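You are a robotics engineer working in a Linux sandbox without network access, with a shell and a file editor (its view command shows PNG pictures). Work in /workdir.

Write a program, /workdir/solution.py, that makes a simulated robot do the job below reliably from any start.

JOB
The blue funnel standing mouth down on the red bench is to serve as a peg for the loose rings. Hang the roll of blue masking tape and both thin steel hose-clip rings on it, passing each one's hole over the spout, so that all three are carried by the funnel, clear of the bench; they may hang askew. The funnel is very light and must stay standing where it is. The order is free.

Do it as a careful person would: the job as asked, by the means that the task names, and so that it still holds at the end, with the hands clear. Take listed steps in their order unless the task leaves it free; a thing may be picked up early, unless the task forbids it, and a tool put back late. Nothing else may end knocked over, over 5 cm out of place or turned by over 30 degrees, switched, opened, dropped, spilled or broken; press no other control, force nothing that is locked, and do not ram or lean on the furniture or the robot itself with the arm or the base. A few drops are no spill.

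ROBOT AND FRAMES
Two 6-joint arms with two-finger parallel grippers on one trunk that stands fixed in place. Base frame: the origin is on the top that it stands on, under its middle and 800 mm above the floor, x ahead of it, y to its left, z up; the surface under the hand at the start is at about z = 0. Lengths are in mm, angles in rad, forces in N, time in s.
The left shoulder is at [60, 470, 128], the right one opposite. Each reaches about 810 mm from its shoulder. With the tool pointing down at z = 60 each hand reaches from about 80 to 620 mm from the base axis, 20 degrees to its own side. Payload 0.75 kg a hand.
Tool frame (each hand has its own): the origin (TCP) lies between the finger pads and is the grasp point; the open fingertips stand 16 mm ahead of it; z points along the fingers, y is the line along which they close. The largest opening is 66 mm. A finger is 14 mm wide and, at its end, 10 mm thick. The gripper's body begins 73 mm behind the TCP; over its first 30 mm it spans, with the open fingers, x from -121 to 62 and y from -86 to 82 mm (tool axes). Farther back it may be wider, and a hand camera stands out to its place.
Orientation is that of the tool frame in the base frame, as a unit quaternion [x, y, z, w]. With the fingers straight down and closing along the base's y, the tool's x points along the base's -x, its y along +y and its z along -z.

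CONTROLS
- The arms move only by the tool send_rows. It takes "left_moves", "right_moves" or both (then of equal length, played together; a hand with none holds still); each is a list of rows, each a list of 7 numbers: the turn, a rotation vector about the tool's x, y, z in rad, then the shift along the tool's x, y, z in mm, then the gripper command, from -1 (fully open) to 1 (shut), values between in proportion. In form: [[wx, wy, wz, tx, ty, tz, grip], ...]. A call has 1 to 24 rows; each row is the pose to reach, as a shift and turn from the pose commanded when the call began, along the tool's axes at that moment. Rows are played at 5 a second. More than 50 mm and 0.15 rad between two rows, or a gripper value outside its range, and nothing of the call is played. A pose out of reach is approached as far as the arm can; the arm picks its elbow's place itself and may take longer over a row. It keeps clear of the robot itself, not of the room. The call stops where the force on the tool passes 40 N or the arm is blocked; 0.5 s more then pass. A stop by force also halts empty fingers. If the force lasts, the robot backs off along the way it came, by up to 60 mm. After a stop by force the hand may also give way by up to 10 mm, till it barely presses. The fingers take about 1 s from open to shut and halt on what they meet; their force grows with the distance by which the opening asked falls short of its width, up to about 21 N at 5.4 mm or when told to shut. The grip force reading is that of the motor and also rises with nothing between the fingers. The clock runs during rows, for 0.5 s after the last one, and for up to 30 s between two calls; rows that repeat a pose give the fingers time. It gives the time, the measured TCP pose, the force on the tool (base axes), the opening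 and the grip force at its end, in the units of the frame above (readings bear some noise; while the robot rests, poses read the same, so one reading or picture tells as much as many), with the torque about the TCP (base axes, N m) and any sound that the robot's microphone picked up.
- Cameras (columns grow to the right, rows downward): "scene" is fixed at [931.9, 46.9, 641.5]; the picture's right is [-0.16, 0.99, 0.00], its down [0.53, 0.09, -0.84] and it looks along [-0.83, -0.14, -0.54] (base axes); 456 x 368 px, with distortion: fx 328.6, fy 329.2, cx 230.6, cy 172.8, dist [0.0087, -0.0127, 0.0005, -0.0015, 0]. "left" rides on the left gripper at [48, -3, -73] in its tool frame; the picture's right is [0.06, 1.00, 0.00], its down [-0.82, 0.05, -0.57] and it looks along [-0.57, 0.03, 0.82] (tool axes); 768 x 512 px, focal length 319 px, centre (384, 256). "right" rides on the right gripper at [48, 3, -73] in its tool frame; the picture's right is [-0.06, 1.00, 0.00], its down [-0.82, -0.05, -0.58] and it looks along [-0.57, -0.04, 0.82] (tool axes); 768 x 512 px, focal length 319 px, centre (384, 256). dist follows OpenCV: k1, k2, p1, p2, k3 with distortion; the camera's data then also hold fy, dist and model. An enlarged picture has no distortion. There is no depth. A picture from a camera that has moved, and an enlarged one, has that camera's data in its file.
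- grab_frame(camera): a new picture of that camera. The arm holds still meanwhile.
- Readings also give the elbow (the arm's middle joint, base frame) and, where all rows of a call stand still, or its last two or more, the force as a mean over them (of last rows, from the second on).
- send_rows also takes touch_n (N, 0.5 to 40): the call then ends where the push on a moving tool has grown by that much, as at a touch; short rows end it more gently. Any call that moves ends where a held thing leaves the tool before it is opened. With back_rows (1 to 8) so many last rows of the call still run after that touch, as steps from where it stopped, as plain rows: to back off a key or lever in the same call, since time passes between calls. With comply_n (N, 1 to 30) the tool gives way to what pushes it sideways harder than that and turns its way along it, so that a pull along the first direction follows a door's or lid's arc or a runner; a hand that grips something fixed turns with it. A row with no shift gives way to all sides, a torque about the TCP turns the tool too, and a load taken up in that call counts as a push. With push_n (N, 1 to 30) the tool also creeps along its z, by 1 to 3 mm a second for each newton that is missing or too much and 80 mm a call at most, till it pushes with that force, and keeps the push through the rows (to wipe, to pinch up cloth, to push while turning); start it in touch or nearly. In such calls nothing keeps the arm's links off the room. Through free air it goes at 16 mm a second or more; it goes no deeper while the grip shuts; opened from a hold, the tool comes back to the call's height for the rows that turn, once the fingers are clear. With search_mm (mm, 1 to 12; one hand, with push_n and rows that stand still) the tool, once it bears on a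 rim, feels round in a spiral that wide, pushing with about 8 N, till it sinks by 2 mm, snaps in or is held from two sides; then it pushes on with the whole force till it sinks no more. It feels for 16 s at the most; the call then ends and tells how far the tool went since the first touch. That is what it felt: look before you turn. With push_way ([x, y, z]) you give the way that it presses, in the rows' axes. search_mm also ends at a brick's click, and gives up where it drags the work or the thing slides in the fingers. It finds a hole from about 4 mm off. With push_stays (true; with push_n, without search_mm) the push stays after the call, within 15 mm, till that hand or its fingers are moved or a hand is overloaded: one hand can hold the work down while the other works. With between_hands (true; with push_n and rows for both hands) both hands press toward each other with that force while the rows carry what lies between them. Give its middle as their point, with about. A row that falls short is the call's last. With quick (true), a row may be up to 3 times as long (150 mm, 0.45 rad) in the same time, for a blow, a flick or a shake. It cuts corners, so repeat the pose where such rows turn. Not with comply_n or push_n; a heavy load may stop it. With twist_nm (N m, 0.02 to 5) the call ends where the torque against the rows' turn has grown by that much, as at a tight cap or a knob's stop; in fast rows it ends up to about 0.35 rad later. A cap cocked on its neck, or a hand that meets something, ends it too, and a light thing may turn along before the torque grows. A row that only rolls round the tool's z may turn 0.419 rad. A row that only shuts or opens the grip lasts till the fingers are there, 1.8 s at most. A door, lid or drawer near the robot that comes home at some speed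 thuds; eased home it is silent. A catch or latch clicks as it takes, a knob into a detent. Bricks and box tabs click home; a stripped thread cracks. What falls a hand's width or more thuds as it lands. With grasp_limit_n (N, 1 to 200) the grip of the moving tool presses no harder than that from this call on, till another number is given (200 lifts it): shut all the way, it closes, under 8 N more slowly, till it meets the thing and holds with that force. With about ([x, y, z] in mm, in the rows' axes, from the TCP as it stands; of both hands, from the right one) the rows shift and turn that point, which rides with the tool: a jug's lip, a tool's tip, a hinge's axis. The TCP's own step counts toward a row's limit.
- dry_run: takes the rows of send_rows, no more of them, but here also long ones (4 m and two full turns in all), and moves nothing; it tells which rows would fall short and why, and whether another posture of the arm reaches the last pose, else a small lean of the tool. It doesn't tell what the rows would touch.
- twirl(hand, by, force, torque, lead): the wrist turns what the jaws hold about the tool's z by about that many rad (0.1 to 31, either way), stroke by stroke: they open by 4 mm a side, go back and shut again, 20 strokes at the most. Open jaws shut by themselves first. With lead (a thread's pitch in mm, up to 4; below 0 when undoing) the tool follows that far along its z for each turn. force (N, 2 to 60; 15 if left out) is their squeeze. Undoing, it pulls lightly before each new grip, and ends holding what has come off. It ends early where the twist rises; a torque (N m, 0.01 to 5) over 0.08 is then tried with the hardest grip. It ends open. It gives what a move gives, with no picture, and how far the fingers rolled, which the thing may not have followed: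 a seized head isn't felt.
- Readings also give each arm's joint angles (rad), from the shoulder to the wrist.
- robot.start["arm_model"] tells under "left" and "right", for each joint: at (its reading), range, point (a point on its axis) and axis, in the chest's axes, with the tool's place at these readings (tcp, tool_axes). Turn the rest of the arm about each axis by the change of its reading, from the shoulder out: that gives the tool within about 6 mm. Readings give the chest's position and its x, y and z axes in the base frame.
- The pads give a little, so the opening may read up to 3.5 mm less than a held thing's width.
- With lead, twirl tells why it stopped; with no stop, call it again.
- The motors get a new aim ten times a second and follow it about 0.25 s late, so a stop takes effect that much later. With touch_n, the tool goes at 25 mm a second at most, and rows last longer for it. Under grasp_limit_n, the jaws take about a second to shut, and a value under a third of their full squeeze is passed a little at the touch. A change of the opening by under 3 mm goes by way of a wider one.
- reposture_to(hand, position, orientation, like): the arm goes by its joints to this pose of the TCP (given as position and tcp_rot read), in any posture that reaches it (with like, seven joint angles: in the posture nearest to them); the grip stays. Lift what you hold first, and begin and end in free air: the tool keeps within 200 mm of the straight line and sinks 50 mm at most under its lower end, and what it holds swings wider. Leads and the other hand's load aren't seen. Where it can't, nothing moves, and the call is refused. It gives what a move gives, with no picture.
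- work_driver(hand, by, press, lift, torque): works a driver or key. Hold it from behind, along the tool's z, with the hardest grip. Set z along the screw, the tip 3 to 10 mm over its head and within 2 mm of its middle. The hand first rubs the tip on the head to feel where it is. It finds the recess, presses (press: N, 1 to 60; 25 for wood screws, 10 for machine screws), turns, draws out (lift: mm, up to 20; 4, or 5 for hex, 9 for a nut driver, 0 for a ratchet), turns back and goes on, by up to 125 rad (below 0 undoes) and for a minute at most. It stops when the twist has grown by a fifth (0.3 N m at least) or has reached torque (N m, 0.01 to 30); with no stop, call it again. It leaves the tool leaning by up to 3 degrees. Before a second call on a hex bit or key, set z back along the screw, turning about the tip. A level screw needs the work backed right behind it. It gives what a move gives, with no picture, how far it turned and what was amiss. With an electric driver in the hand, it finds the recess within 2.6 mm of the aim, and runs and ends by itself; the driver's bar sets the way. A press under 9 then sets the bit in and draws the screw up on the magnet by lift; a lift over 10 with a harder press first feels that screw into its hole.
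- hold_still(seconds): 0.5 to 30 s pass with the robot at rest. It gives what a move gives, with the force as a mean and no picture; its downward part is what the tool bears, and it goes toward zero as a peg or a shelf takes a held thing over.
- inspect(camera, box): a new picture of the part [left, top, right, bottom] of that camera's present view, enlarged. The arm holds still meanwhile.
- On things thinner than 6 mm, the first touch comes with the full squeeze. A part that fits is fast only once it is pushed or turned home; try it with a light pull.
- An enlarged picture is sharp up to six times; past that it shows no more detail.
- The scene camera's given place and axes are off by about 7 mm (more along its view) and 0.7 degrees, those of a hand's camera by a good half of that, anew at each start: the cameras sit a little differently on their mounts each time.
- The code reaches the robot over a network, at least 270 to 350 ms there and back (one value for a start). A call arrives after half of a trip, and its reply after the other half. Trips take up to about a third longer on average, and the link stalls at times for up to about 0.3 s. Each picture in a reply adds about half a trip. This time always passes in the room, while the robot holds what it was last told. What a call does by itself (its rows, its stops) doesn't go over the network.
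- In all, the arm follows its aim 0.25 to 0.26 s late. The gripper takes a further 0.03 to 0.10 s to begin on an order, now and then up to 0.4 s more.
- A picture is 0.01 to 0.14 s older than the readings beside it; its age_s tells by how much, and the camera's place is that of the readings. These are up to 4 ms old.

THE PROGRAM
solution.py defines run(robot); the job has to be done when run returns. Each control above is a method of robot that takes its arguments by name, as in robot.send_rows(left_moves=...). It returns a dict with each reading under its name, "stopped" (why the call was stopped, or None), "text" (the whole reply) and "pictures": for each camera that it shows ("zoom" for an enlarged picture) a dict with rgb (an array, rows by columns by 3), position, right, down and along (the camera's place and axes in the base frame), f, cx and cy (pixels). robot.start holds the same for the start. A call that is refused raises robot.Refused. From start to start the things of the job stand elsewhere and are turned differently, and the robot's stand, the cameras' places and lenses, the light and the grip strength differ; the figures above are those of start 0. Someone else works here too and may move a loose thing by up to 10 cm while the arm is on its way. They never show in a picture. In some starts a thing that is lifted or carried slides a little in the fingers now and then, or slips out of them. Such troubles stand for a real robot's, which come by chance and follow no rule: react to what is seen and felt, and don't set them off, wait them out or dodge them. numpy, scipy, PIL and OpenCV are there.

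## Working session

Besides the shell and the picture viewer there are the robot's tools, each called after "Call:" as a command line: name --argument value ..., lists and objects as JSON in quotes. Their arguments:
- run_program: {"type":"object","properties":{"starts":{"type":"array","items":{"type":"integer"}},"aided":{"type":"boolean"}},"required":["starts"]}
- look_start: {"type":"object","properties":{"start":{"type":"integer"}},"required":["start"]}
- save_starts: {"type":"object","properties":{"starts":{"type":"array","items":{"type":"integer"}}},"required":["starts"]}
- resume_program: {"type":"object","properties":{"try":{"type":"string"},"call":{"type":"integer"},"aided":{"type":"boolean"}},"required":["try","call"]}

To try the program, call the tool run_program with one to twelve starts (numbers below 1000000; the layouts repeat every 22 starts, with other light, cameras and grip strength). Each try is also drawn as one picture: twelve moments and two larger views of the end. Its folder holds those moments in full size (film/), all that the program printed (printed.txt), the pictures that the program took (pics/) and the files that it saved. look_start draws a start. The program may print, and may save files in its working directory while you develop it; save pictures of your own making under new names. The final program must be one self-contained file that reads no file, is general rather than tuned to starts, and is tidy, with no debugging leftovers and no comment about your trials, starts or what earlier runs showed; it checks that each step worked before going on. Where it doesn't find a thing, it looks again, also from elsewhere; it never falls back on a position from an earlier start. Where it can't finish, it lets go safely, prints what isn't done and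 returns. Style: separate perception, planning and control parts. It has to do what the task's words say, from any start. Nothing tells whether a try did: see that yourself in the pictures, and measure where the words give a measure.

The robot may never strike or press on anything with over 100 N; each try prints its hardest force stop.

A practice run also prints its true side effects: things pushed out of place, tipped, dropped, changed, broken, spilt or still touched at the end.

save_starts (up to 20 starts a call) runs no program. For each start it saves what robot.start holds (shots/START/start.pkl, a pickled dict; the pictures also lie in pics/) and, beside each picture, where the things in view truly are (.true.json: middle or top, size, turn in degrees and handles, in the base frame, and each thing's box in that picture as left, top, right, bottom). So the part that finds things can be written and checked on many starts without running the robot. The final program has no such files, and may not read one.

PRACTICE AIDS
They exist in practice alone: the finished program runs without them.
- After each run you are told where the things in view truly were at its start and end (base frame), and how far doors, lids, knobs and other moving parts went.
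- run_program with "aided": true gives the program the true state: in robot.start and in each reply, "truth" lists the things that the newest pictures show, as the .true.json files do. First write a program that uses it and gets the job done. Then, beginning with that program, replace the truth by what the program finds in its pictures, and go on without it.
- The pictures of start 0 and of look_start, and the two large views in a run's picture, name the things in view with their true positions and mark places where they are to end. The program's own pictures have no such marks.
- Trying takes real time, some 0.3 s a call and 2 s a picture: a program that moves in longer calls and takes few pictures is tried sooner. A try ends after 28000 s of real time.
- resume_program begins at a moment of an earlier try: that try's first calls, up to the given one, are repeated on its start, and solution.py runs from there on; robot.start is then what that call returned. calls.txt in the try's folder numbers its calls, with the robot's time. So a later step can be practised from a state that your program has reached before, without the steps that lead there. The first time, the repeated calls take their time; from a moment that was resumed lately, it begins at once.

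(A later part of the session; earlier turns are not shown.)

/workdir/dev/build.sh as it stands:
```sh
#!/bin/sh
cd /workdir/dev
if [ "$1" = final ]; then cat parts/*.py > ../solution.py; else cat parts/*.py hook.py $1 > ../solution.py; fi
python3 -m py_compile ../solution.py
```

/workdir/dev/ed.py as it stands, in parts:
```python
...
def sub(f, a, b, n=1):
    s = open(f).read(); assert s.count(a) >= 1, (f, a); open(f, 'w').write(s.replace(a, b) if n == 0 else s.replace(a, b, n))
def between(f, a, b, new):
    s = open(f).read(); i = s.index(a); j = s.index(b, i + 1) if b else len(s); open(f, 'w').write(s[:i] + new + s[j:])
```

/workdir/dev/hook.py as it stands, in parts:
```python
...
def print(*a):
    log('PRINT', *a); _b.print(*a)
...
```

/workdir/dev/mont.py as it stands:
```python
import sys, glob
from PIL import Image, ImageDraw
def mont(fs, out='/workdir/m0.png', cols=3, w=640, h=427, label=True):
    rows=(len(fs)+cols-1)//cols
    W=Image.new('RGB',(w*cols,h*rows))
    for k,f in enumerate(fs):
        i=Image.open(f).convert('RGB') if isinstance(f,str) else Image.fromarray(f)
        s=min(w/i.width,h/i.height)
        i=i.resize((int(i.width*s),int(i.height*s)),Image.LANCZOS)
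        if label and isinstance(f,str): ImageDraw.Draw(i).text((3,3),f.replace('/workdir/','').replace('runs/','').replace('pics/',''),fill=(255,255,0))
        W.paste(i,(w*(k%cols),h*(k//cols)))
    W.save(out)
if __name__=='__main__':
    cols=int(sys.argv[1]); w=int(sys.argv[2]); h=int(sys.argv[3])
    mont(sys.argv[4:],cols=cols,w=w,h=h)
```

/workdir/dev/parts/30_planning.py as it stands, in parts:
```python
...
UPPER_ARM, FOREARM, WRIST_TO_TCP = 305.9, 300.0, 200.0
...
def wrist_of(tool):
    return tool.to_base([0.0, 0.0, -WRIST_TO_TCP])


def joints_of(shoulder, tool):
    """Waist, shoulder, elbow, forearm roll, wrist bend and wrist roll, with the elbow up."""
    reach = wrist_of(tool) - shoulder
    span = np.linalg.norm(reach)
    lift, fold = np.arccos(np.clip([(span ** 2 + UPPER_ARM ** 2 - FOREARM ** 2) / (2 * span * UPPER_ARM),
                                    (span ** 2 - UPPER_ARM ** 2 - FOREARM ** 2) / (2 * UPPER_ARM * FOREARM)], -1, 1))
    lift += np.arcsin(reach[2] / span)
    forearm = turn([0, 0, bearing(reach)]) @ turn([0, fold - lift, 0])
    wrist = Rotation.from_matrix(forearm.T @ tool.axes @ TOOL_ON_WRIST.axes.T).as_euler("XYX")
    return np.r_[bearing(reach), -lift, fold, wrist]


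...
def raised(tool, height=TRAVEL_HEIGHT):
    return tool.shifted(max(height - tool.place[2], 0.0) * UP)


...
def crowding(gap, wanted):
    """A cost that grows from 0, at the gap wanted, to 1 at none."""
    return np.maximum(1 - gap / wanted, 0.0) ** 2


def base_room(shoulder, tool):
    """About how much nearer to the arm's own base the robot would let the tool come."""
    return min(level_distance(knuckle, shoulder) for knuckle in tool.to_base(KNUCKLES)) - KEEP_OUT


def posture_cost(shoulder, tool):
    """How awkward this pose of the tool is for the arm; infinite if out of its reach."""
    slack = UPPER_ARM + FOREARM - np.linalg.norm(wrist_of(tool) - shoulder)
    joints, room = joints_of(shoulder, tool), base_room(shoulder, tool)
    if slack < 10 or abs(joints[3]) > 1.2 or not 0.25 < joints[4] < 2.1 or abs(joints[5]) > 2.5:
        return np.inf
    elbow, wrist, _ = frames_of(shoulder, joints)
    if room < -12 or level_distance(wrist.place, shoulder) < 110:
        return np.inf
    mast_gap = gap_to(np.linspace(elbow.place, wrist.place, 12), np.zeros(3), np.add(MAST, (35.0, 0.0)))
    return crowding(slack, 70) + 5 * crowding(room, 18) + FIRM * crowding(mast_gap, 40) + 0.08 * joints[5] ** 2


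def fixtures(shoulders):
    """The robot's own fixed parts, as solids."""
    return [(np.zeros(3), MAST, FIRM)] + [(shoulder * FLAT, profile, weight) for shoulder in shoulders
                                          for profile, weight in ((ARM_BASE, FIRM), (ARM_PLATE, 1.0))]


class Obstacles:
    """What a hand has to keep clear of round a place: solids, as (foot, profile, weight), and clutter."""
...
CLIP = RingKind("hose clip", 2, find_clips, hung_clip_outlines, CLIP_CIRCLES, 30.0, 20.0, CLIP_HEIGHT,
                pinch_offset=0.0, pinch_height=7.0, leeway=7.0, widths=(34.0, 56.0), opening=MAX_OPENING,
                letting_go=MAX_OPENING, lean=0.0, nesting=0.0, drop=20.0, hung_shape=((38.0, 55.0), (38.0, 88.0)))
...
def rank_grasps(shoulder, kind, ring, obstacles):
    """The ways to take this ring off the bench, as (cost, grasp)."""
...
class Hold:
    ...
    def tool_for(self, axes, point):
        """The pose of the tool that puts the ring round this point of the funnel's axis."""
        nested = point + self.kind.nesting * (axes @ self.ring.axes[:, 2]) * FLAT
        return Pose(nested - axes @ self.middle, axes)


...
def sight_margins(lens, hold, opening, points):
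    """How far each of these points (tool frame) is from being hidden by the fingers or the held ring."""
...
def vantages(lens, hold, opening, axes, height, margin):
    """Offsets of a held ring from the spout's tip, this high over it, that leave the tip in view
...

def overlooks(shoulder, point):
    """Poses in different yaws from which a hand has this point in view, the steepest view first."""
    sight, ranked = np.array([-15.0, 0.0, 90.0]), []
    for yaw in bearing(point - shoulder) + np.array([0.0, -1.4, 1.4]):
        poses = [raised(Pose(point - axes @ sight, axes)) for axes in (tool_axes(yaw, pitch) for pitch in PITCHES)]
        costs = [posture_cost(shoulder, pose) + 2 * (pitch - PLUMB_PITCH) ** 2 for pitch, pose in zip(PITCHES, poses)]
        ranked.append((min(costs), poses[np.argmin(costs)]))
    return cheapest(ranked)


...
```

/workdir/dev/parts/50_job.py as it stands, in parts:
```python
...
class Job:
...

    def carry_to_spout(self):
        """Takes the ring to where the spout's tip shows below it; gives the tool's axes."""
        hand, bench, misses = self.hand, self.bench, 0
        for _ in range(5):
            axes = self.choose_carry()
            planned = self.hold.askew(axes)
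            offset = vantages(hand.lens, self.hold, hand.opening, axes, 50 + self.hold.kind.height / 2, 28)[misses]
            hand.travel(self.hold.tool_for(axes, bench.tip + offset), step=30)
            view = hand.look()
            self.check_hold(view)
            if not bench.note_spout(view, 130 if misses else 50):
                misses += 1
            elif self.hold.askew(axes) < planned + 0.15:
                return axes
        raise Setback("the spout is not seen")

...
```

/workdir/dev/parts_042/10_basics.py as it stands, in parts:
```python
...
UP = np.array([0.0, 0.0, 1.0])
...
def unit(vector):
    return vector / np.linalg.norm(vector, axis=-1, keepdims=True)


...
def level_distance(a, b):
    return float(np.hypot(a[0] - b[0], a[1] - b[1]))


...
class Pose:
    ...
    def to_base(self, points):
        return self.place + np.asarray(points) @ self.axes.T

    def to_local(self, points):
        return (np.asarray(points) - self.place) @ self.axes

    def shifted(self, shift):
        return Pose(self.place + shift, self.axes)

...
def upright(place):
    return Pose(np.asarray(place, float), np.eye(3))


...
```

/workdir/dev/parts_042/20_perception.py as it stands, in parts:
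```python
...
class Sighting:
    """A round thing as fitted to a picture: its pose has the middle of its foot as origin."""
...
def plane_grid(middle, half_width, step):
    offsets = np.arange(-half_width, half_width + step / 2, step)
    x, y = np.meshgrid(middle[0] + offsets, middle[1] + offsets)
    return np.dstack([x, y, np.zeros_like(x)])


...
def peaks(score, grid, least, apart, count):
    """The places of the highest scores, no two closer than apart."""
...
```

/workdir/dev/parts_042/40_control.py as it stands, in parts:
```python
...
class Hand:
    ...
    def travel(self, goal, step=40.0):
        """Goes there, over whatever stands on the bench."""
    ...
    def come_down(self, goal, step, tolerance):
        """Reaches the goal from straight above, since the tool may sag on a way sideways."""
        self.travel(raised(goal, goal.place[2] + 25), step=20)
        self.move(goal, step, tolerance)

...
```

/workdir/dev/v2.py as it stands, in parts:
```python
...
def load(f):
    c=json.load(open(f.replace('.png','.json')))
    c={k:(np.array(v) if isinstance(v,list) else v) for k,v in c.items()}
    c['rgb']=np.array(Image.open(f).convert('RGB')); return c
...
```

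```bash
cd /workdir; cat dev/parts/25_finding.py
```

```text
# ---- the things themselves --------------------------------------------------

def best_of(sightings, least=0.0):
    sightings = [sighting for sighting in sightings if sighting.support >= least]
    return max(sightings, key=attrgetter("support"), default=None)


def lies_on_bench(sighting):
    return abs(sighting.place[2]) < 30 and not sighting.tilted


def find_blue(view, pattern, outlines_from, middle, half_width):
    fits = [fit_outlines(view, outlines_from, upright(place), (12, 6, 3, 1.5, 1), (30, 30, 10), 0.06)
            for place in blue_candidates(view, pattern, middle, half_width)]
    return [fit for fit in fits if lies_on_bench(fit)]


def find_funnel(view, middle, half_width):
    return best_of(find_blue(view, FUNNEL_PATTERN, funnel_outlines, middle, half_width), 0.55)


def find_tapes(view, middle, half_width):
    return [tape for tape in find_blue(view, TAPE_PATTERN, tape_outlines, middle, half_width) if tape.support > 0.3]


def find_clips(view, middle, half_width):
    clips = []
    for place in clip_candidates(view, middle, half_width):
        top = place + CLIP_HEIGHT * UP
        guesses = (upright(place + depth * unit(top - view.camera.place)) for depth in (0, -12, 12))
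        fits = [fit_outlines(view, clip_outlines, guess, (3, 2, 1, 1), (30, 30, 12), 0.06) for guess in guesses]
        clip = best_of(filter(lies_on_bench, fits), 0.3)
        if clip:
            clip.housing = find_housing(view, clip.pose)
            clips.append(clip)
    return clips


def find_housing(view, clip):
    """The way from a clip's middle to its screw housing: the pale lump outside the band."""
    ways = heading(full_turn(72))
    points = (HOUSING_RADIUS + np.arange(-2, 3))[:, None, None] * ways + CLIP_HEIGHT * UP
    red = view.sample("red", view.project(clip.to_base(points)))
    pale = np.nan_to_num(np.clip(1 - red / max(np.median(np.nan_to_num(red)), 0.1), 0, 1)).mean(0)
    pale = sum(np.roll(pale, shift) for shift in range(-5, 6)) / 11
    return clip.axes @ ways[pale.argmax()] if pale.max() > 0.25 else None


def small_lumps(view, middle, half_width, step=1.5):
    """Places at the height of middle where something about as long as a clip has bare bench all round."""
    grid = plane_grid(middle, half_width + 45, step) + middle[2] * UP
    covered = (np.nan_to_num(view.sample("bare", view.project(grid))) < 0.5).astype(np.uint8)
    covered = cv2.morphologyEx(covered, cv2.MORPH_OPEN, np.ones((2, 2)))
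    covered = cv2.morphologyEx(covered, cv2.MORPH_CLOSE, np.ones((5, 5)))
    circles = map(cv2.minEnclosingCircle, cv2.findContours(covered, cv2.RETR_LIST, cv2.CHAIN_APPROX_NONE)[0])
    return [grid[int(row), int(column)] for (column, row), radius in circles if 16 < radius * step < 38]


def fit_standing_clip(view, place):
    """The clip on its edge that fits best with its middle near this place. Its support
    is how much more of the bench is hidden where its band should be than round about."""
    frame, band = Pose(place, turn([np.pi / 2, 0, 0])), circle(CLIP_RADIUS, CLIP_HEIGHT / 2, full_turn(36))[0]
    turns = np.array(list(product(np.linspace(-0.1, np.pi + 0.1, 22), (-0.1, 0.1))))
    shifts = plane_grid(np.zeros(2), 12, 3.0).reshape(-1, 3) @ frame.axes @ Rotation.from_euler("YX", turns).as_matrix()
    states = np.hstack([np.vstack(shifts) - CLIP_HEIGHT / 2 * UP, np.repeat(turns, shifts.shape[1], 0)])

    def penalty(others):
        places, axes = posed_rings(frame, others)
        bare = view.sample("bare", view.project(places[:, None] + band @ axes.swapaxes(1, 2)))
        return 0.3 * np.nan_to_num(bare, nan=0.5).mean(1)

    clip = fit_circles(view, CLIP_CIRCLES, frame, states, penalty, coarse=True).pose
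    away = distance_from(view, ring_facets(view, clip, [CLIP_RADIUS], CLIP_HEIGHT)) / view.scale_at(place)
    around, within = ((view.channels["bare"] * zone).sum() / max((view.channels["free"] * zone).sum(), 1)
                      for zone in ((away > 2.5) & (away < 14), away == 0))
    return Sighting(clip, around - within)


def find_standing_clips(view, middle, half_width):
    mark_bare(view)
    middle = middle * FLAT + np.clip(middle[2], 15, 35) * UP
    clips = (fit_standing_clip(view, place) for place in [middle, *small_lumps(view, middle, half_width)])
    return [clip for clip in clips if clip.support > 0.55]


def bore_likeness(view, funnel):
    """From 0 to 1: how clearly the spout's bore is blue, and darker than its rim all round."""
    rings = [circle(share * SPOUT_BORE, SPOUT_TOP, full_turn(24))[0] for share in (0.3, 0.6, 1.18)]
    light, blue = (np.nan_to_num(view.sample(name, view.project(funnel.to_base(rings)))) for name in ("light", "blue"))
    contrast = np.percentile(light[2], 20) - np.percentile(light[:2], 40)
    return float(np.clip(contrast / 0.9, 0, 1) * (np.median(blue[:2]) > 0.15))


def find_spout(view, expected, half_width):
    """The middle of the spout's tip: a dark blue disc in a lighter rim."""
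    step = 0.4
    grid = plane_grid(expected, half_width + 8, step) + expected[2] * UP
    light, blue = (view.sample(name, view.project(grid)) for name in ("light", "blue"))
    bore, known = annulus_mean(light, 0, 0.7 * SPOUT_BORE / step)
    rim = annulus_mean(light, 1.05 * SPOUT_BORE / step, 1.3 * SPOUT_BORE / step)[0]
    blueness = np.clip(annulus_mean(blue, 0, 1.3 * SPOUT_BORE / step)[0] / 0.3, 0, 1)
    score = np.where(known > 0.6, (rim - bore) * blueness, 0.0)
    fits = [fit_outlines(view, spout_outlines, upright(place - SPOUT_TOP * UP), reaches, (20, 20, 10), 0.004, 0.2)
            for place, reaches in product(peaks(score, grid, 0.2, 6, 4), ((1.5, 0.8, 0.4), (0.5, 0.3)))]
    spout = best_of((Sighting(fit.pose, fit.support * bore_likeness(view, fit.pose)) for fit in fits), 0.4)
    return spout.pose.to_base(SPOUT_TOP * UP) if spout else None


def find_held(view, circles, pinch, last):
    """A ring in the fingers, which may have slid or swung since its last pose. The frame pinch lies
    on the ring's axis, level with the pads; the fingers close along its y and point down its z.
    Round things below it can look alike, so a pose far from the last must fit clearly better."""
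    height, before = circles[0][1], state_of(pinch, last)
    anywhere = np.array(list(product(np.linspace(-11, 11, 15), np.linspace(-6, 6, 5),
                                     np.linspace(-height - 6, 2 - height / 2, 5), np.linspace(-1.2, 1.2, 25), [0.0])))
    nearby = before + np.array(list(product(*(np.linspace(-1, 1, n) for n in (5, 3, 5, 3, 3))))) * [6, 3, 6, 0.2, 0.06]

    def penalty(states):
        return 0.03 * np.minimum(np.linalg.norm((states - before) / [5, 5, 5, 0.4, 0.2], axis=1), 2)

    return best_of((fit_circles(view, circles, pinch, states, penalty) for states in (nearby, anywhere)), 0.09)


def count_hung(view, outlines_from, foot, hole, heights, most):
    """How many rings hang round the funnel, with their feet at about these heights. Each ring's
    outline is hidden before the next is looked for."""
    leans = [*(0.2 * heading(full_turn(5))), *(0.55 * heading(full_turn(8)))]
    guesses = [Pose(foot + height * UP + 0.7 * hole * lean, turn_between(UP, unit(UP + lean)))
               for height, lean in product(heights, leans)]
    reaches = np.array([0.2, 0.1, 0.05, 0.04]) * hole
    for count in range(most):
        fits = (fit_outlines(view, outlines_from, guess, reaches, 8, 0.2) for guess in guesses)
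        ring = best_of((fit for fit in fits if level_distance(fit.place, foot) < 0.8 * hole
                        and abs(fit.place[2] - np.mean(heights)) < 22), 0.3 if count else 0.36)
        if ring is None:
            return count
        view.hide_line(ring.pose.to_base(outlines_from(ring.pose.to_local(view.camera.place))[-1].points), 0.6)
    return most


def mark_bare(view):
    """Adds a channel for what shows the red bench, the worn patches that fade out of it, or a blue thing."""
    colours = cv2.GaussianBlur(view.colours, (0, 0), 1.5)
    red, green, blue = cv2.split(colours)
    painted = (red - green) / (red + green + 20) > 0.19
    slope = np.hypot(*(cv2.Sobel(np.log(colours + 15), -1, *order) for order in ((1, 0), (0, 1)))).max(2) / 8
    faded = (slope < 0.035) & ((red - blue) / (red + blue + 30) > 0.04)
    smooth = cv2.morphologyEx((painted | faded).astype(np.uint8), cv2.MORPH_OPEN, np.ones((5, 5), np.uint8))
    regions = cv2.connectedComponents(smooth, connectivity=4)[1]
    share = np.bincount(regions.ravel(), painted.ravel()) / np.maximum(np.bincount(regions.ravel()), 1)
    bare = painted | (smooth > 0) & (share[regions] > 0.3) | (view.channels["blue"] > 0.3)
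    view.channels["bare"] = bare.astype(np.float32)


class ClutterMap:
    """Where, at a few heights, something other than the job's things may stand on the bench."""
    STEP, HALF_WIDTH, MIDDLE = 4.0, 720.0, np.array([200.0, 0.0, 0.0])
    LEVELS = np.array([0.0, 25.0, 50.0])

    def __init__(self):
        self.grid = plane_grid(self.MIDDLE, self.HALF_WIDTH, self.STEP)
        self.weight = np.full((len(self.LEVELS), *self.grid.shape[:2]), 1e-3)
        self.covered = 0.7 * self.weight

    def add(self, view):
        """Near and steep views count the most."""
        mark_bare(view)
        bare = np.array([view.sample("bare", view.project(self.grid + level * UP)) for level in self.LEVELS])
        rays = view.camera.place - self.grid
        weight = np.where(np.isfinite(bare), (300 * rays[..., 2] / (rays ** 2).sum(-1)) ** 4, 0.0)
        self.covered += weight * np.nan_to_num(1 - bare)
        self.weight += weight

    def gaps(self, own_place, own_radius):
        """A function that gives the level distance of points from the clutter. What lies within
        own_radius of own_place is left out, and thin things count only on the bench itself."""
        covered = (self.covered > 0.55 * self.weight) & (
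            np.linalg.norm((self.grid - own_place) * FLAT, axis=-1) > own_radius)
        masks = [cv2.morphologyEx(mask.astype(np.uint8), cv2.MORPH_OPEN, np.ones((5, 5) if level else (2, 2), np.uint8))
                 for mask, level in zip(covered, self.LEVELS)]
        maps = np.array([cv2.distanceTransform(1 - mask, cv2.DIST_L2, 5) for mask in masks]) * self.STEP

        def look_up(points):
            cells = np.round((points - self.grid[0, 0])[:, :2] / self.STEP).astype(int)
            columns, rows = np.clip(cells, 0, len(self.grid) - 1).T
            return maps[np.abs(points[:, 2:] - self.LEVELS).argmin(1), rows, columns]

        return look_up
```

```bash
cd /workdir/dev; cat > t45.py <<'E'
from common import *
SH=[np.array([60,470,128.]),np.array([60,-470,128.])]
fx=fixtures(SH)
class NoClutter:
    def gaps(s,p,r): return lambda pts: np.full(len(pts),100.)
def best(p):
    ring=Sighting(upright(np.r_[p,0.]),1.0); ring.housing=None
    ob=Obstacles(fx,NoClutter(),ring.place,30)
    out=np.inf
    for sh in SH:
        if level_distance(sh,ring.place)>750: continue
        out=min(out,min(c for c,_ in rank_grasps(sh,CLIP,ring,ob)))
    return out
lay=[]
for s in range(22):
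    f=glob.glob(f'/workdir/shots/{s}/pics/*scene.true.json')[0]
    T=json.load(open(f)); T=T if isinstance(T,list) else T.get('things',T)
    cs=[t['centre'][:2] for t in T if t['name']=='hose clip']; tp=[t['centre'][:2] for t in T if t['name']=='masking tape']; fu=[t['centre'][:2] for t in T if t['name']=='funnel']
    print(s,'clips',cs,'tape',tp,'funnel',fu)
for y in range(560,-121,-30):
    print('%4d'%y,' '.join('%4.0f'%min(best([x,y]),99) if np.isfinite(best([x,y])) else '   X' for x in range(-60,241,30)),flush=True)
E
time python3 t45.py
```

```text
0 clips [[139.0, -53.0], [66.0, 296.0]] tape [[270.0, 250.0]] funnel [[221.0, 102.0]]
1 clips [[2.0, 228.0], [169.0, 420.0]] tape [[270.0, 450.0]] funnel [[196.0, 281.0]]
2 clips [[137.0, -63.0], [41.0, 168.0]] tape [[256.0, 247.0]] funnel [[200.0, 63.0]]
3 clips [[-4.0, 174.0], [89.0, 345.0]] tape [[246.0, 480.0]] funnel [[136.0, 241.0]]
4 clips [[124.0, -68.0], [73.0, 254.0]] tape [[241.0, 275.0]] funnel [[226.0, 85.0]]
5 clips [[119.0, -126.0], [86.0, 186.0]] tape [[270.0, 250.0]] funnel [[223.0, 82.0]]
6 clips [[117.0, -7.0], [64.0, 177.0]] tape [[271.0, 263.0]] funnel [[253.0, 106.0]]
7 clips [[129.0, -65.0], [57.0, 262.0]] tape [[280.0, 274.0]] funnel [[225.0, 56.0]]
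8 clips [[139.0, -130.0], [100.0, 227.0]] tape [[236.0, 262.0]] funnel [[201.0, 73.0]]
9 clips [[59.0, 133.0], [48.0, 347.0]] tape [[270.0, 450.0]] funnel [[178.0, 317.0]]
10 clips [[20.0, 204.0], [154.0, 447.0]] tape [[272.0, 426.0]] funnel [[235.0, 245.0]]
11 clips [[9.0, 233.0], [167.0, 431.0]] tape [[270.0, 450.0]] funnel [[211.0, 253.0]]
12 clips [[112.0, -36.0], [78.0, 177.0]] tape [[260.0, 243.0]] funnel [[223.0, 89.0]]
13 clips [[81.0, 63.0], [30.0, 281.0]] tape [[263.0, 255.0]] funnel [[205.0, 85.0]]
14 clips [[124.0, -127.0], [34.0, 173.0]] tape [[270.0, 250.0]] funnel [[228.0, 86.0]]
15 clips [[101.0, -132.0], [75.0, 206.0]] tape [[256.0, 240.0]] funnel [[172.0, 72.0]]
16 clips [[93.0, 20.0], [112.0, 271.0]] tape [[232.0, 235.0]] funnel [[210.0, 51.0]]
17 clips [[31.0, 137.0], [73.0, 342.0]] tape [[244.0, 437.0]] funnel [[195.0, 276.0]]
18 clips [[103.0, 68.0], [81.0, 145.0]] tape [[246.0, 251.0]] funnel [[200.0, 90.0]]
19 clips [[107.0, -120.0], [44.0, 185.0]] tape [[254.0, 253.0]] funnel [[177.0, 81.0]]
20 clips [[122.0, -93.0], [56.0, 226.0]] tape [[221.0, 268.0]] funnel [[207.0, 93.0]]
21 clips [[24.0, 163.0], [60.0, 370.0]] tape [[271.0, 427.0]] funnel [[206.0, 249.0]]
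 560    0    0    2    5    8    5    2    0    0    0    0
 530    0    2   15    X    X    X   15    2    0    0    0
 500    0    5    X    X    X    X    X    5    0    0    0
 470    1    8    X    X    X    X    X    8    1    0    0
 440    0    5    X    X    X    X    X    5    0    0    0
 410    0    2   15    X    X    X   15    2    0    0    0
 380    0    0    2    5    8    5    2    0    0    0    0
 350    0    0    0    0    1    0    0    0    0    0    0
 320    0    0    0    0    0    0    0    0    0    0    0
 290    0    0    0    0    0    0    0    0    0    0    0
 260    0    0    0    0    0    0    0    0    0    0    0
 230    0    0    0    0    0    0    0    0    0    0    0
 200    0    0    0    0    0    0    0    0    0    0    0
 170    0    0    0    0    0    0    0    0    0    0    0
 140    0    0    0    0    0    0    0    0    0    0    0
 110    0    0    0    0    0    0    0    0    0    0    0
  80    0    1   12    5    0    0    0    0    0    0    0
  50    0    X    X    X    1    0    0    0    0    0    0
  20    5    X    X    X    6    0    0    0    0    0    0
 -10    6    X    X    X    7    0    0    0    0    0    0
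 -40    1    X    X    X    1    0    0    0    0    0    0
 -70    0    6    X   15    0    0    0    0    0    0    0
-100    0    0    1    1    0    0    0    0    0    0    0
real	9m1.702s
user	8m35.676s
sys	0m11.297s
```

```bash
cd /workdir/dev; cp -r parts parts_044; cat ed.py; grep -n "def peaks" -A14 parts/20_perception.py; grep -n "vantages" parts/*.py
```

```text
B, P, F, L, C, J = ['/workdir/dev/parts/%s.py' % n for n in ('10_basics', '20_perception', '25_finding', '30_planning', '40_control', '50_job')]
def sub(f, a, b, n=1):
    s = open(f).read(); assert s.count(a) >= 1, (f, a); open(f, 'w').write(s.replace(a, b) if n == 0 else s.replace(a, b, n))
def between(f, a, b, new):
    s = open(f).read(); i = s.index(a); j = s.index(b, i + 1) if b else len(s); open(f, 'w').write(s[:i] + new + s[j:])
135:def peaks(score, grid, least, apart, count):
136-    """The places of the highest scores, no two closer than apart."""
137-    score, found = score.copy(), []
138-    while len(found) < count and score.max() >= least:
139-        place = grid[np.unravel_index(score.argmax(), score.shape)]
140-        found.append(place)
141-        score[np.linalg.norm(grid - place, axis=-1) < apart] = -np.inf
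142-    return found
143-
144-
145-# Annuli (inner radius, outer radius, height) that are blue (+) or not blue (-), with weights.
146-TAPE_PATTERN = ((43, 54, 25, 1.0), (0, 34, 25, -0.7), (62, 70, 25, -0.3))
147-FUNNEL_PATTERN = ((40, 54, 6, 0.5), (0, 30, 36, 0.5), (64, 76, 3, -0.8))
148-
149-
parts/30_planning.py:355:def vantages(lens, hold, opening, axes, height, margin):
parts/50_job.py:339:            offset = vantages(hand.lens, self.hold, hand.opening, axes, 50 + self.hold.kind.height / 2, 28)[misses]
parts/50_job.py:363:            offset = vantages(hand.lens, self.hold, hand.opening, axes, height, 18)[choice]
```

```bash
cd /workdir/dev; cat > /tmp/e.py <<'E'
from ed import *
sub(L,'''def joints_of(shoulder, tool):''','''def spare_reach(shoulder, wrists):
    """How much farther the arm could stretch than to these places of its wrist."""
    return UPPER_ARM + FOREARM - np.linalg.norm(wrists - shoulder, axis=-1)


def joints_of(shoulder, tool):''')
sub(L,'''    slack = UPPER_ARM + FOREARM - np.linalg.norm(wrist_of(tool) - shoulder)
    joints, room = joints_of(shoulder, tool), base_room(shoulder, tool)
''','''    slack, joints, room = spare_reach(shoulder, wrist_of(tool)), joints_of(shoulder, tool), base_room(shoulder, tool)
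''')
between(L,'def vantages(','def overlooks(','''def vantages(shoulder, lens, hold, opening, axes, tip, height, margin):
    """Poses with a held ring this high over the spout's tip that leave the tip in view with
    about this margin; the best comes first, and no two are alike."""
    tool, shifts = hold.tool_for(axes, tip + height * UP), plane_grid(np.zeros(2), 60, 4.0).reshape(-1, 3)
    slants = np.arccos(unit(tool.to_base(lens.camera.place) + shifts - tip)[:, 2])
    margins = sight_margins(lens, hold, opening, tool.to_local(tip - shifts))
    slack = spare_reach(shoulder, wrist_of(raised(tool)) + shifts)
    costs = slants + 0.008 * np.linalg.norm(shifts, axis=1) + 3 * crowding(margins, margin) + 6 * crowding(slack, 40)
    return [tool.shifted(shift) for shift in peaks(-costs, shifts, -np.inf, 14, 5)]


''')
sub(J,'''    def carry_to_spout(self):''','''    def vantage(self, axes, tip, height, margin, choice):
        hand = self.hand
        return vantages(hand.shoulder, hand.lens, self.hold, hand.opening, axes, tip, height, margin)[choice]

    def carry_to_spout(self):''')
sub(J,'''            offset = vantages(hand.lens, self.hold, hand.opening, axes, 50 + self.hold.kind.height / 2, 28)[misses]
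            hand.travel(self.hold.tool_for(axes, bench.tip + offset), step=30)
''','''            hand.travel(self.vantage(axes, bench.tip, 50 + self.hold.kind.height / 2, 28, misses), step=30)
''')
sub(J,'''            offset = vantages(hand.lens, self.hold, hand.opening, axes, height, 18)[choice]
            hand.come_down(self.hold.tool_for(axes, tip + offset), step=12, tolerance=4)
''','''            hand.come_down(self.vantage(axes, tip, height, 18, choice), step=12, tolerance=4)
''')
E
PYTHONPATH=. python3 /tmp/e.py; grep -n "def plane_grid" -A8 parts/20_perception.py; sed -n '/def carry_to_spout/,/def check_ring_and_spout/p' parts/50_job.py; awk 'length>120' parts/*.py; cat parts/20_perception.py | sed -n 1,135p
```

```text
118:def plane_grid(middle, half_width, step):
119-    offsets = np.arange(-half_width, half_width + step / 2, step)
120-    x, y = np.meshgrid(middle[0] + offsets, middle[1] + offsets)
121-    return np.dstack([x, y, np.zeros_like(x)])
122-
123-
124-def annulus_mean(values, inner, outer):
125-    """Mean of the known values over an annulus round each cell, and the share that is known."""
126-    span = np.arange(-int(outer), int(outer) + 1)
    def carry_to_spout(self):
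        """Takes the ring to where the spout's tip shows below it; gives the tool's axes."""
        hand, bench, misses = self.hand, self.bench, 0
        for _ in range(5):
            axes = self.choose_carry()
            planned = self.hold.askew(axes)
            hand.travel(self.vantage(axes, bench.tip, 50 + self.hold.kind.height / 2, 28, misses), step=30)
            view = hand.look()
            self.check_hold(view)
            if not bench.note_spout(view, 130 if misses else 50):
                misses += 1
            elif self.hold.askew(axes) < planned + 0.15:
                return axes
        raise Setback("the spout is not seen")

    def check_ring_and_spout(self, tip, slack):


# =============================================================================
# Perception
# =============================================================================

# Edges of a finger as its own hand's camera sees them: (x, y beyond the pad, z) in the tool frame.
FINGER_OUTLINE = np.array([[17.3, 22.0, -30.0], [8.3, 0.9, 16.0], [8.3, 0.0, 16.0],
                           [-1.7, 0.0, 16.0], [-26.5, 7.0, -52.0]])


class View:
    """A picture, its camera, and the colour channels that the things stand out in."""

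    def __init__(self, picture):
        axes = [unit(np.asarray(picture[name], float)) for name in ("right", "down", "along")]
        self.camera = Pose(np.asarray(picture["position"], float), np.column_stack(axes))
        self.focal = np.array([picture["f"], picture.get("fy", picture["f"])], float)
        self.middle = np.array([picture["cx"], picture["cy"]], float) - 0.5
        self.size = np.array(picture["rgb"].shape[1::-1])
        self.colours = rgb = picture["rgb"].astype(np.float32)
        red, green, blue = cv2.split(rgb)
        self.channels = {"blue": (blue - red) / (blue + red + 30),
                         "red": (red - green) / (red + green + 20),
                         "paint": (red - green) / 100,
                         "light": np.log(green + 15),
                         "pale": np.log((rgb.min(2) + 15) / (rgb.max(2) + 15)),
                         "free": np.ones_like(green)}

    def project(self, points):
        local = self.camera.to_local(points)
        return local[..., :2] / np.maximum(local[..., 2:], 1e-3) * self.focal + self.middle

    def scale_at(self, point):
        """Pixels per mm at this point."""
        return self.focal[0] / max(self.camera.to_local(point)[2], 1.0)

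    def sample(self, channel, pixels):
        """Values at a 2-D array of pixels; NaN outside the picture and behind the fingers."""
        columns, rows = np.moveaxis(np.clip(pixels, -1e4, 1e4).astype(np.float32), -1, 0)
        values, free = (cv2.remap(self.channels[name], columns, rows, cv2.INTER_LINEAR)
                        for name in (channel, "free"))
        return np.where(free > 0.99, values, np.nan)

    def finger_wedges(self, tool, opening):
        """The corners of the part of the picture that each finger covers."""
        reach = 20.0 * self.focal[0]
        return [np.vstack([corners[1:4], corners[1] + reach * unit(corners[0] - corners[1]),
                           corners[3] + reach * unit(corners[4] - corners[3])])
                for corners in (self.project(finger_outline(tool, opening, side)) for side in (-1, 1))]

    def mask_fingers(self, tool, opening):
        """Marks what the fingers cover as unseen."""
        for wedge in self.finger_wedges(tool, opening):
            hull = cv2.convexHull(wedge.round().astype(np.int32))
            cv2.fillConvexPoly(self.channels["free"], hull, 0.0)
            cv2.polylines(self.channels["free"], [hull], True, 0.0, int(self.focal[0] / 45) + 1)

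    def hide_line(self, points, width):
        """Marks a closed line of this width (mm) as unseen."""
        cv2.polylines(self.channels["free"], [self.project(points).round().astype(np.int32)], True, 0.0,
                      int(width * self.scale_at(points[0])) + 1)

    def bench_point(self):
        """Where the part of the picture that no finger covers meets the bench."""
        ray = self.camera.axes @ [0.0, -0.3, 1.0]
        return self.camera.place - ray * self.camera.place[2] / min(ray[2], -0.3)

    def box_around(self, point, half_width):
        """The part of the picture, in its own proportions, that holds this much round a point."""
        half = np.minimum(half_width * self.scale_at(point) * self.size / self.size[1], self.size / 2)
        middle = np.clip(self.project(point), half, self.size - half)
        return [int(v) for v in (*(middle - half), *(middle + half))]


def ring_facets(view, ring, radii, height):
    """The corners, in the picture, of short pieces of a ring."""
    corners = [circle(radius, level, full_turn(36))[0] for radius, level in product(radii, (0.0, height))]
    corners = view.project(ring.to_base(corners)).swapaxes(0, 1)
    return np.hstack([corners, np.roll(corners, 1, 0)])


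def distance_from(view, shapes):
    """Per pixel, how many pixels away the nearest of these convex shapes is."""
    clear = np.ones(view.size[::-1], np.uint8)
    for shape in shapes:
        cv2.fillConvexPoly(clear, cv2.convexHull(shape.round().astype(np.int32)), 0)
    return cv2.distanceTransform(clear, cv2.DIST_L2, 5)


def finger_outline(tool, opening, side):
    return tool.to_base((FINGER_OUTLINE + [0, opening / 2, 0]) * [1, side, 1])


@dataclass(eq=False)
class Sighting:
    """A round thing as fitted to a picture: its pose has the middle of its foot as origin."""
    pose: Pose
    support: float                   # share of its outline that the picture confirms
    housing: np.ndarray = None       # clips: the way from the middle to the screw housing

    @property
    def place(self):
        return self.pose.place

    @property
    def axis(self):
        return self.pose.axes[:, 2]

    @property
    def tilted(self):
        """Whether it leans more than the hand's own error can make it seem to."""
        return angle_between(self.axis, UP) > 0.25


# ---- finding things on the bench --------------------------------------------

def plane_grid(middle, half_width, step):
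    offsets = np.arange(-half_width, half_width + step / 2, step)
    x, y = np.meshgrid(middle[0] + offsets, middle[1] + offsets)
    return np.dstack([x, y, np.zeros_like(x)])


def annulus_mean(values, inner, outer):
    """Mean of the known values over an annulus round each cell, and the share that is known."""
    span = np.arange(-int(outer), int(outer) + 1)
    radius = np.hypot(*np.meshgrid(span, span))
    kernel = ((radius >= inner) & (radius <= outer)).astype(np.float32)
    known, total = (cv2.filter2D(image.astype(np.float32), -1, kernel / kernel.sum(),
                                 borderType=cv2.BORDER_CONSTANT)
                    for image in (np.isfinite(values), np.nan_to_num(values)))
    return total / np.maximum(known, 0.05), known


def peaks(score, grid, least, apart, count):
```

```bash
cd /workdir/dev; ./build.sh
```

```text
(no output)
```

Call:
run_program --starts '[80,90,91,92,93,94,95,96,97,98,99,102]' --aided true

```text
start 80: the program ran to its end; ended at 414 s after 168 calls; force stops 0; side effects: none; picture: runs/045_start80/film.png
truly, at the start (base frame, mm): masking tape middle [270.0, 250.0, 13.0], turned -90.0 degrees; funnel middle [228.0, 86.0, 63.0], turned 88.0 degrees; hose clip middle [124.0, -127.0, 6.0], turned 14.0 degrees; hose clip middle [34.0, 173.0, 6.0], turned 55.0 degrees; C-clamp screw middle [278.0, -477.0, 13.0], turned to 0.0 degrees (shut 0.0, open 16920.0); tin of brake grease middle [515.0, -430.0, 15.0], turned -80.0 degrees; pink shop rag middle [404.0, -605.0, 14.0]; caliper guide pin middle [435.0, -329.0, 7.0], turned -99.0 degrees; C-clamp foot middle [274.0, -371.0, 13.0], slid to 0.0 (shut 0.0, open 118.0); measuring jug middle [605.0, -525.0, 73.0], turned -20.0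 degrees; blue C-clamp middle [307.0, -318.0, 13.0], turned -88.0 degrees; lid middle [650.0, -385.0, 216.0], turned -82.0 degrees; old dirty brake caliper bleed screw middle [333.0, 402.0, 39.0], turned to 0.0 degrees (shut 0.0, open 90.0); black worn brake pad middle [195.0, -480.0, 5.0], turned -97.0 degrees; brake fluid bottle middle [650.0, -385.0, 112.0], turned -82.0 degrees; clean new outer brake pad middle [442.0, 407.0, 41.0], turned -110.0 degrees
truly, at the end (base frame, mm): masking tape middle [223.0, 79.0, 47.0], turned -113.0 degrees; funnel middle [229.0, 88.0, 63.0], turned 88.0 degrees; hose clip middle [220.0, 76.0, 65.0], turned -77.0 degrees; hose clip middle [229.0, 76.0, 77.0], turned 26.0 degrees; brake cleaner can middle [441.0, 523.0, 103.0], turned -160.0 degrees; old dirty brake caliper middle [264.0, 429.0, 36.0], turned -94.0 degrees; clean new outer brake pad middle [442.0, 407.0, 41.0], turned -110.0 degrees; C-clamp foot middle [274.0, -371.0, 13.0], slid to 0.0 (shut 0.0, open 118.0); clean new inner brake pad middle [486.0, 391.0, 41.0], turned -110.0 degrees; blue C-clamp middle [307.0, -318.0, 13.0], turned -88.0 degrees; C-clamp screw middle [278.0, -477.0, 13.0], turned to 0.0 degrees (shut 0.0, open 16920.0); grey-brown brake caliper middle [504.0, 384.0, 36.0], turned -110.0 degrees; caliper guide pin middle [435.0, -329.0, 7.0], turned -99.0 degrees; grey-brown brake caliper right sleeve middle [511.0, 329.0, 35.0], slid to 0.0 (shut 0.0, open 58.0); rusty worn brake pad middle [200.0, -305.0, 5.0], turned -82.0 degrees; black worn brake pad middle [195.0, -480.0, 5.0], turned -97.0 degrees
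truly, parts that move: C-clamp screw turns from 0 (shut) to 16920 (open) degrees: 0 at the start, 0 to 0 on the way, 0 at the end; C-clamp foot slides from 0 (shut) to 118 (open) mm: 0 at the start, 0 to 0 on the way, 0 at the end; old dirty brake caliper bleed screw turns from 0 (shut) to 90 (open) degrees: 0 at the start, 0 to 0 on the way, 0 at the end; old dirty brake caliper left sleeve slides from 0 (shut) to 58 (open) mm: 0 at the start, 0 to 0 on the way, 0 at the end; old dirty brake caliper piston slides from 0 (shut) to 16 (open) mm: 8.4 at the start, 8.4 to 8.4 on the way, 8.4 at the end; old dirty brake caliper right sleeve slides from 0 (shut) to 58 (open) mm: 0 at the start, 0 to 0 on the way, 0 at the end; vernier slider slides from 0 (shut) to 150 (open) mm: 30 at the start, 30 to 30 on the way, 30 at the end; old rusty brake caliper left sleeve slides from 0 (shut) to 58 (open) mm: 0 at the start, 0 to 0 on the way, 0 at the end
Trying again: stopped in row 1 (left hand): the held thing left the tool.
Done: roll of tape, 1 of 1 seen hanging on the funnel.
Done: hose clip, 2 of 2 seen hanging on the funnel.

start 90: the program ran to its end; ended at 1048 s after 336 calls; force stops 0; side effects: none; picture: runs/045_start90/film.png
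truly, at the start (base frame, mm): masking tape middle [256.0, 247.0, 13.0], turned -71.0 degrees; funnel middle [200.0, 63.0, 63.0], turned -179.0 degrees; hose clip middle [137.0, -63.0, 6.0], turned 93.0 degrees; hose clip middle [41.0, 168.0, 6.0], turned 38.0 degrees; C-clamp screw middle [278.0, -477.0, 13.0], turned to 0.0 degrees (shut 0.0, open 16920.0); tin of brake grease middle [515.0, -430.0, 15.0], turned -80.0 degrees; pink shop rag middle [404.0, -605.0, 14.0]; caliper guide pin middle [435.0, -329.0, 7.0], turned -99.0 degrees; measuring jug middle [605.0, -525.0, 73.0], turned -20.0 degrees; blue C-clamp middle [307.0, -318.0, 13.0], turned -88.0 degrees; spray button middle [441.0, 523.0, 214.0], slid to -0.0 (shut 0.0, open 3.0); lid middle [650.0, -385.0, 216.0], turned -82.0 degrees; old dirty brake caliper right sleeve middle [285.0, 379.0, 35.0], slid to 0.0 (shut 0.0, open 58.0); black worn brake pad middle [195.0, -480.0, 5.0], turned -97.0 degrees; old dirty brake caliper bleed screw middle [333.0, 402.0, 39.0], turned to 0.0 degrees (shut 0.0, open 90.0); old dirty brake caliper piston middle [263.0, 429.0, 37.0], slid to 8.4 (shut 0.0, open 16.0)
truly, at the end (base frame, mm): masking tape middle [207.0, 65.0, 45.0], turned -120.0 degrees; funnel middle [201.0, 63.0, 63.0], turned -179.0 degrees; hose clip middle [219.0, 66.0, 65.0], turned 106.0 degrees; hose clip middle [221.0, 62.0, 75.0], turned 62.0 degrees; spray button middle [441.0, 523.0, 214.0], slid to -0.0 (shut 0.0, open 3.0); brake cleaner can middle [441.0, 523.0, 103.0], turned -160.0 degrees; old dirty brake caliper piston middle [263.0, 429.0, 37.0], slid to 8.4 (shut 0.0, open 16.0); old dirty brake caliper middle [264.0, 429.0, 36.0], turned -94.0 degrees; clean new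 outer brake pad middle [442.0, 407.0, 41.0], turned -110.0 degrees; C-clamp foot middle [274.0, -371.0, 13.0], slid to 0.0 (shut 0.0, open 118.0); blue C-clamp middle [307.0, -318.0, 13.0], turned -88.0 degrees; clean new inner brake pad middle [486.0, 391.0, 41.0], turned -110.0 degrees; C-clamp screw middle [278.0, -477.0, 13.0], turned to 0.0 degrees (shut 0.0, open 16920.0); caliper guide pin middle [435.0, -329.0, 7.0], turned -99.0 degrees; red charger clamp middle [643.0, 352.0, 235.0], turned 25.0 degrees; grey-brown brake caliper middle [504.0, 384.0, 36.0], turned -110.0 degrees
truly, parts that move: C-clamp screw turns from 0 (shut) to 16920 (open) degrees: 0 at the start, 0 to 0 on the way, 0 at the end; spray button slides from 0 (shut) to 3 (open) mm: -0 at the start, -0 to -0 on the way, -0 at the end; old dirty brake caliper right sleeve slides from 0 (shut) to 58 (open) mm: 0 at the start, 0 to 0 on the way, 0 at the end; old dirty brake caliper bleed screw turns from 0 (shut) to 90 (open) degrees: 0 at the start, 0 to 0 on the way, 0 at the end; old dirty brake caliper piston slides from 0 (shut) to 16 (open) mm: 8.4 at the start, 8.4 to 8.4 on the way, 8.4 at the end; old dirty brake caliper left sleeve slides from 0 (shut) to 58 (open) mm: 0 at the start, 0 to 0 on the way, 0 at the end; C-clamp foot slides from 0 (shut) to 118 (open) mm: 0 at the start, 0 to 0 on the way, 0 at the end; old rusty brake caliper piston slides from 0 (shut) to 16 (open) mm: 8.4 at the start, 8.4 to 8.4 on the way, 8.4 at the end
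Trying again: the roll of tape is not where it was.
Trying again: the hose clip is not seen on the funnel.
Trying again: the hose clip is not where it was.
Trying again: the hose clip is not where it was.
Done: roll of tape, 1 of 1 seen hanging on the funnel.
Done: hose clip, 2 of 2 seen hanging on the funnel.

start 91: the program ran to its end; ended at 958 s after 428 calls; force stops 0; side effects: none; picture: runs/045_start91/film.png
truly, at the start (base frame, mm): masking tape middle [246.0, 480.0, 13.0], turned -179.0 degrees; funnel middle [136.0, 241.0, 63.0], turned 178.0 degrees; hose clip middle [-4.0, 174.0, 6.0], turned -87.0 degrees; hose clip middle [89.0, 345.0, 6.0], turned -16.0 degrees; pink shop rag middle [404.0, -405.0, 14.0]; wire brush middle [305.0, -515.0, 20.0], turned -86.0 degrees; parts scale tare button middle [489.0, -555.0, 19.0], slid to -0.0 (shut 0.0, open 2.0); grease brush middle [410.0, -610.0, 5.0], turned -82.0 degrees; parts scale middle [575.0, -500.0, 9.0], turned -90.0 degrees; vernier gauge middle [207.0, -501.0, 3.0], turned -87.0 degrees; vernier slider middle [213.0, -455.0, 4.0], slid to 30.0 (shut 0.0, open 150.0); measuring jug middle [605.0, -325.0, 73.0], turned -20.0 degrees; C-clamp screw middle [278.0, -277.0, 13.0], turned to 0.0 degrees (shut 0.0, open 16920.0); old dirty brake caliper right sleeve middle [285.0, 579.0, 35.0], slid to 0.0 (shut 0.0, open 58.0); old dirty brake caliper bleed screw middle [333.0, 602.0, 39.0], turned to 0.0 degrees (shut 0.0, open 90.0); tin of brake grease middle [515.0, -230.0, 15.0], turned -80.0 degrees
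truly, at the end (base frame, mm): masking tape middle [145.0, 243.0, 45.0], turned 88.0 degrees; funnel middle [135.0, 243.0, 63.0], turned 178.0 degrees; hose clip middle [143.0, 253.0, 65.0], turned -165.0 degrees; hose clip middle [92.0, 373.0, 6.0], turned -17.0 degrees; pink shop rag middle [404.0, -405.0, 14.0]; wire brush middle [305.0, -515.0, 20.0], turned -86.0 degrees; parts scale tare button middle [489.0, -555.0, 19.0], slid to -0.0 (shut 0.0, open 2.0); grease brush middle [410.0, -610.0, 5.0], turned -82.0 degrees; parts scale middle [575.0, -500.0, 9.0], turned -90.0 degrees; vernier gauge middle [207.0, -501.0, 3.0], turned -87.0 degrees; vernier slider middle [213.0, -455.0, 4.0], slid to 30.0 (shut 0.0, open 150.0); measuring jug middle [605.0, -325.0, 73.0], turned -20.0 degrees; C-clamp screw middle [278.0, -277.0, 13.0], turned to 0.0 degrees (shut 0.0, open 16920.0); tin of brake grease middle [515.0, -230.0, 15.0], turned -80.0 degrees; old dirty brake caliper bleed screw middle [333.0, 602.0, 39.0], turned to 0.0 degrees (shut 0.0, open 90.0); black charger clamp middle [497.0, 446.0, 12.0], turned 56.0 degrees
truly, parts that move: parts scale tare button slides from 0 (shut) to 2 (open) mm: -0 at the start, -0 to -0 on the way, -0 at the end; vernier slider slides from 0 (shut) to 150 (open) mm: 30 at the start, 30 to 30 on the way, 30 at the end; C-clamp screw turns from 0 (shut) to 16920 (open) degrees: 0 at the start, 0 to 0 on the way, 0 at the end; old dirty brake caliper right sleeve slides from 0 (shut) to 58 (open) mm: 0 at the start, 0 to 0 on the way, 0 at the end; old dirty brake caliper bleed screw turns from 0 (shut) to 90 (open) degrees: 0 at the start, 0 to 0 on the way, 0 at the end; old dirty brake caliper piston slides from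 0 (shut) to 16 (open) mm: 8.4 at the start, 8.4 to 8.4 on the way, 8.4 at the end; old rusty brake caliper left sleeve slides from 0 (shut) to 58 (open) mm: 0 at the start, 0 to 0 on the way, 0 at the end; old rusty brake caliper piston slides from 0 (shut) to 16 (open) mm: 8.4 at the start, 8.4 to 8.4 on the way, 8.4 at the end
Trying again: the hose clip is not in the fingers.
Trying again: the hose clip is not in the fingers.
Trying again: there is no way to take the hose clip.
Trying again: there is no way to take the hose clip.
Trying again: there is no way to take the hose clip.
Trying again: there is no way to take the hose clip.
Trying again: there is no way to take the hose clip.
Trying again: there is no way to take the hose clip.
Trying again: there is no way to take the hose clip.
Trying again: there is no way to take the hose clip.
Trying again: there is no way to take the hose clip.
Trying again: there is no way to take the hose clip.
Trying again: there is no way to take the hose clip.
Trying again: there is no way to take the hose clip.
Trying again: there is no way to take the hose clip.
Trying again: there is no way to take the hose clip.
Trying again: there is no way to take the hose clip.
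Trying again: there is no way to take the hose clip.
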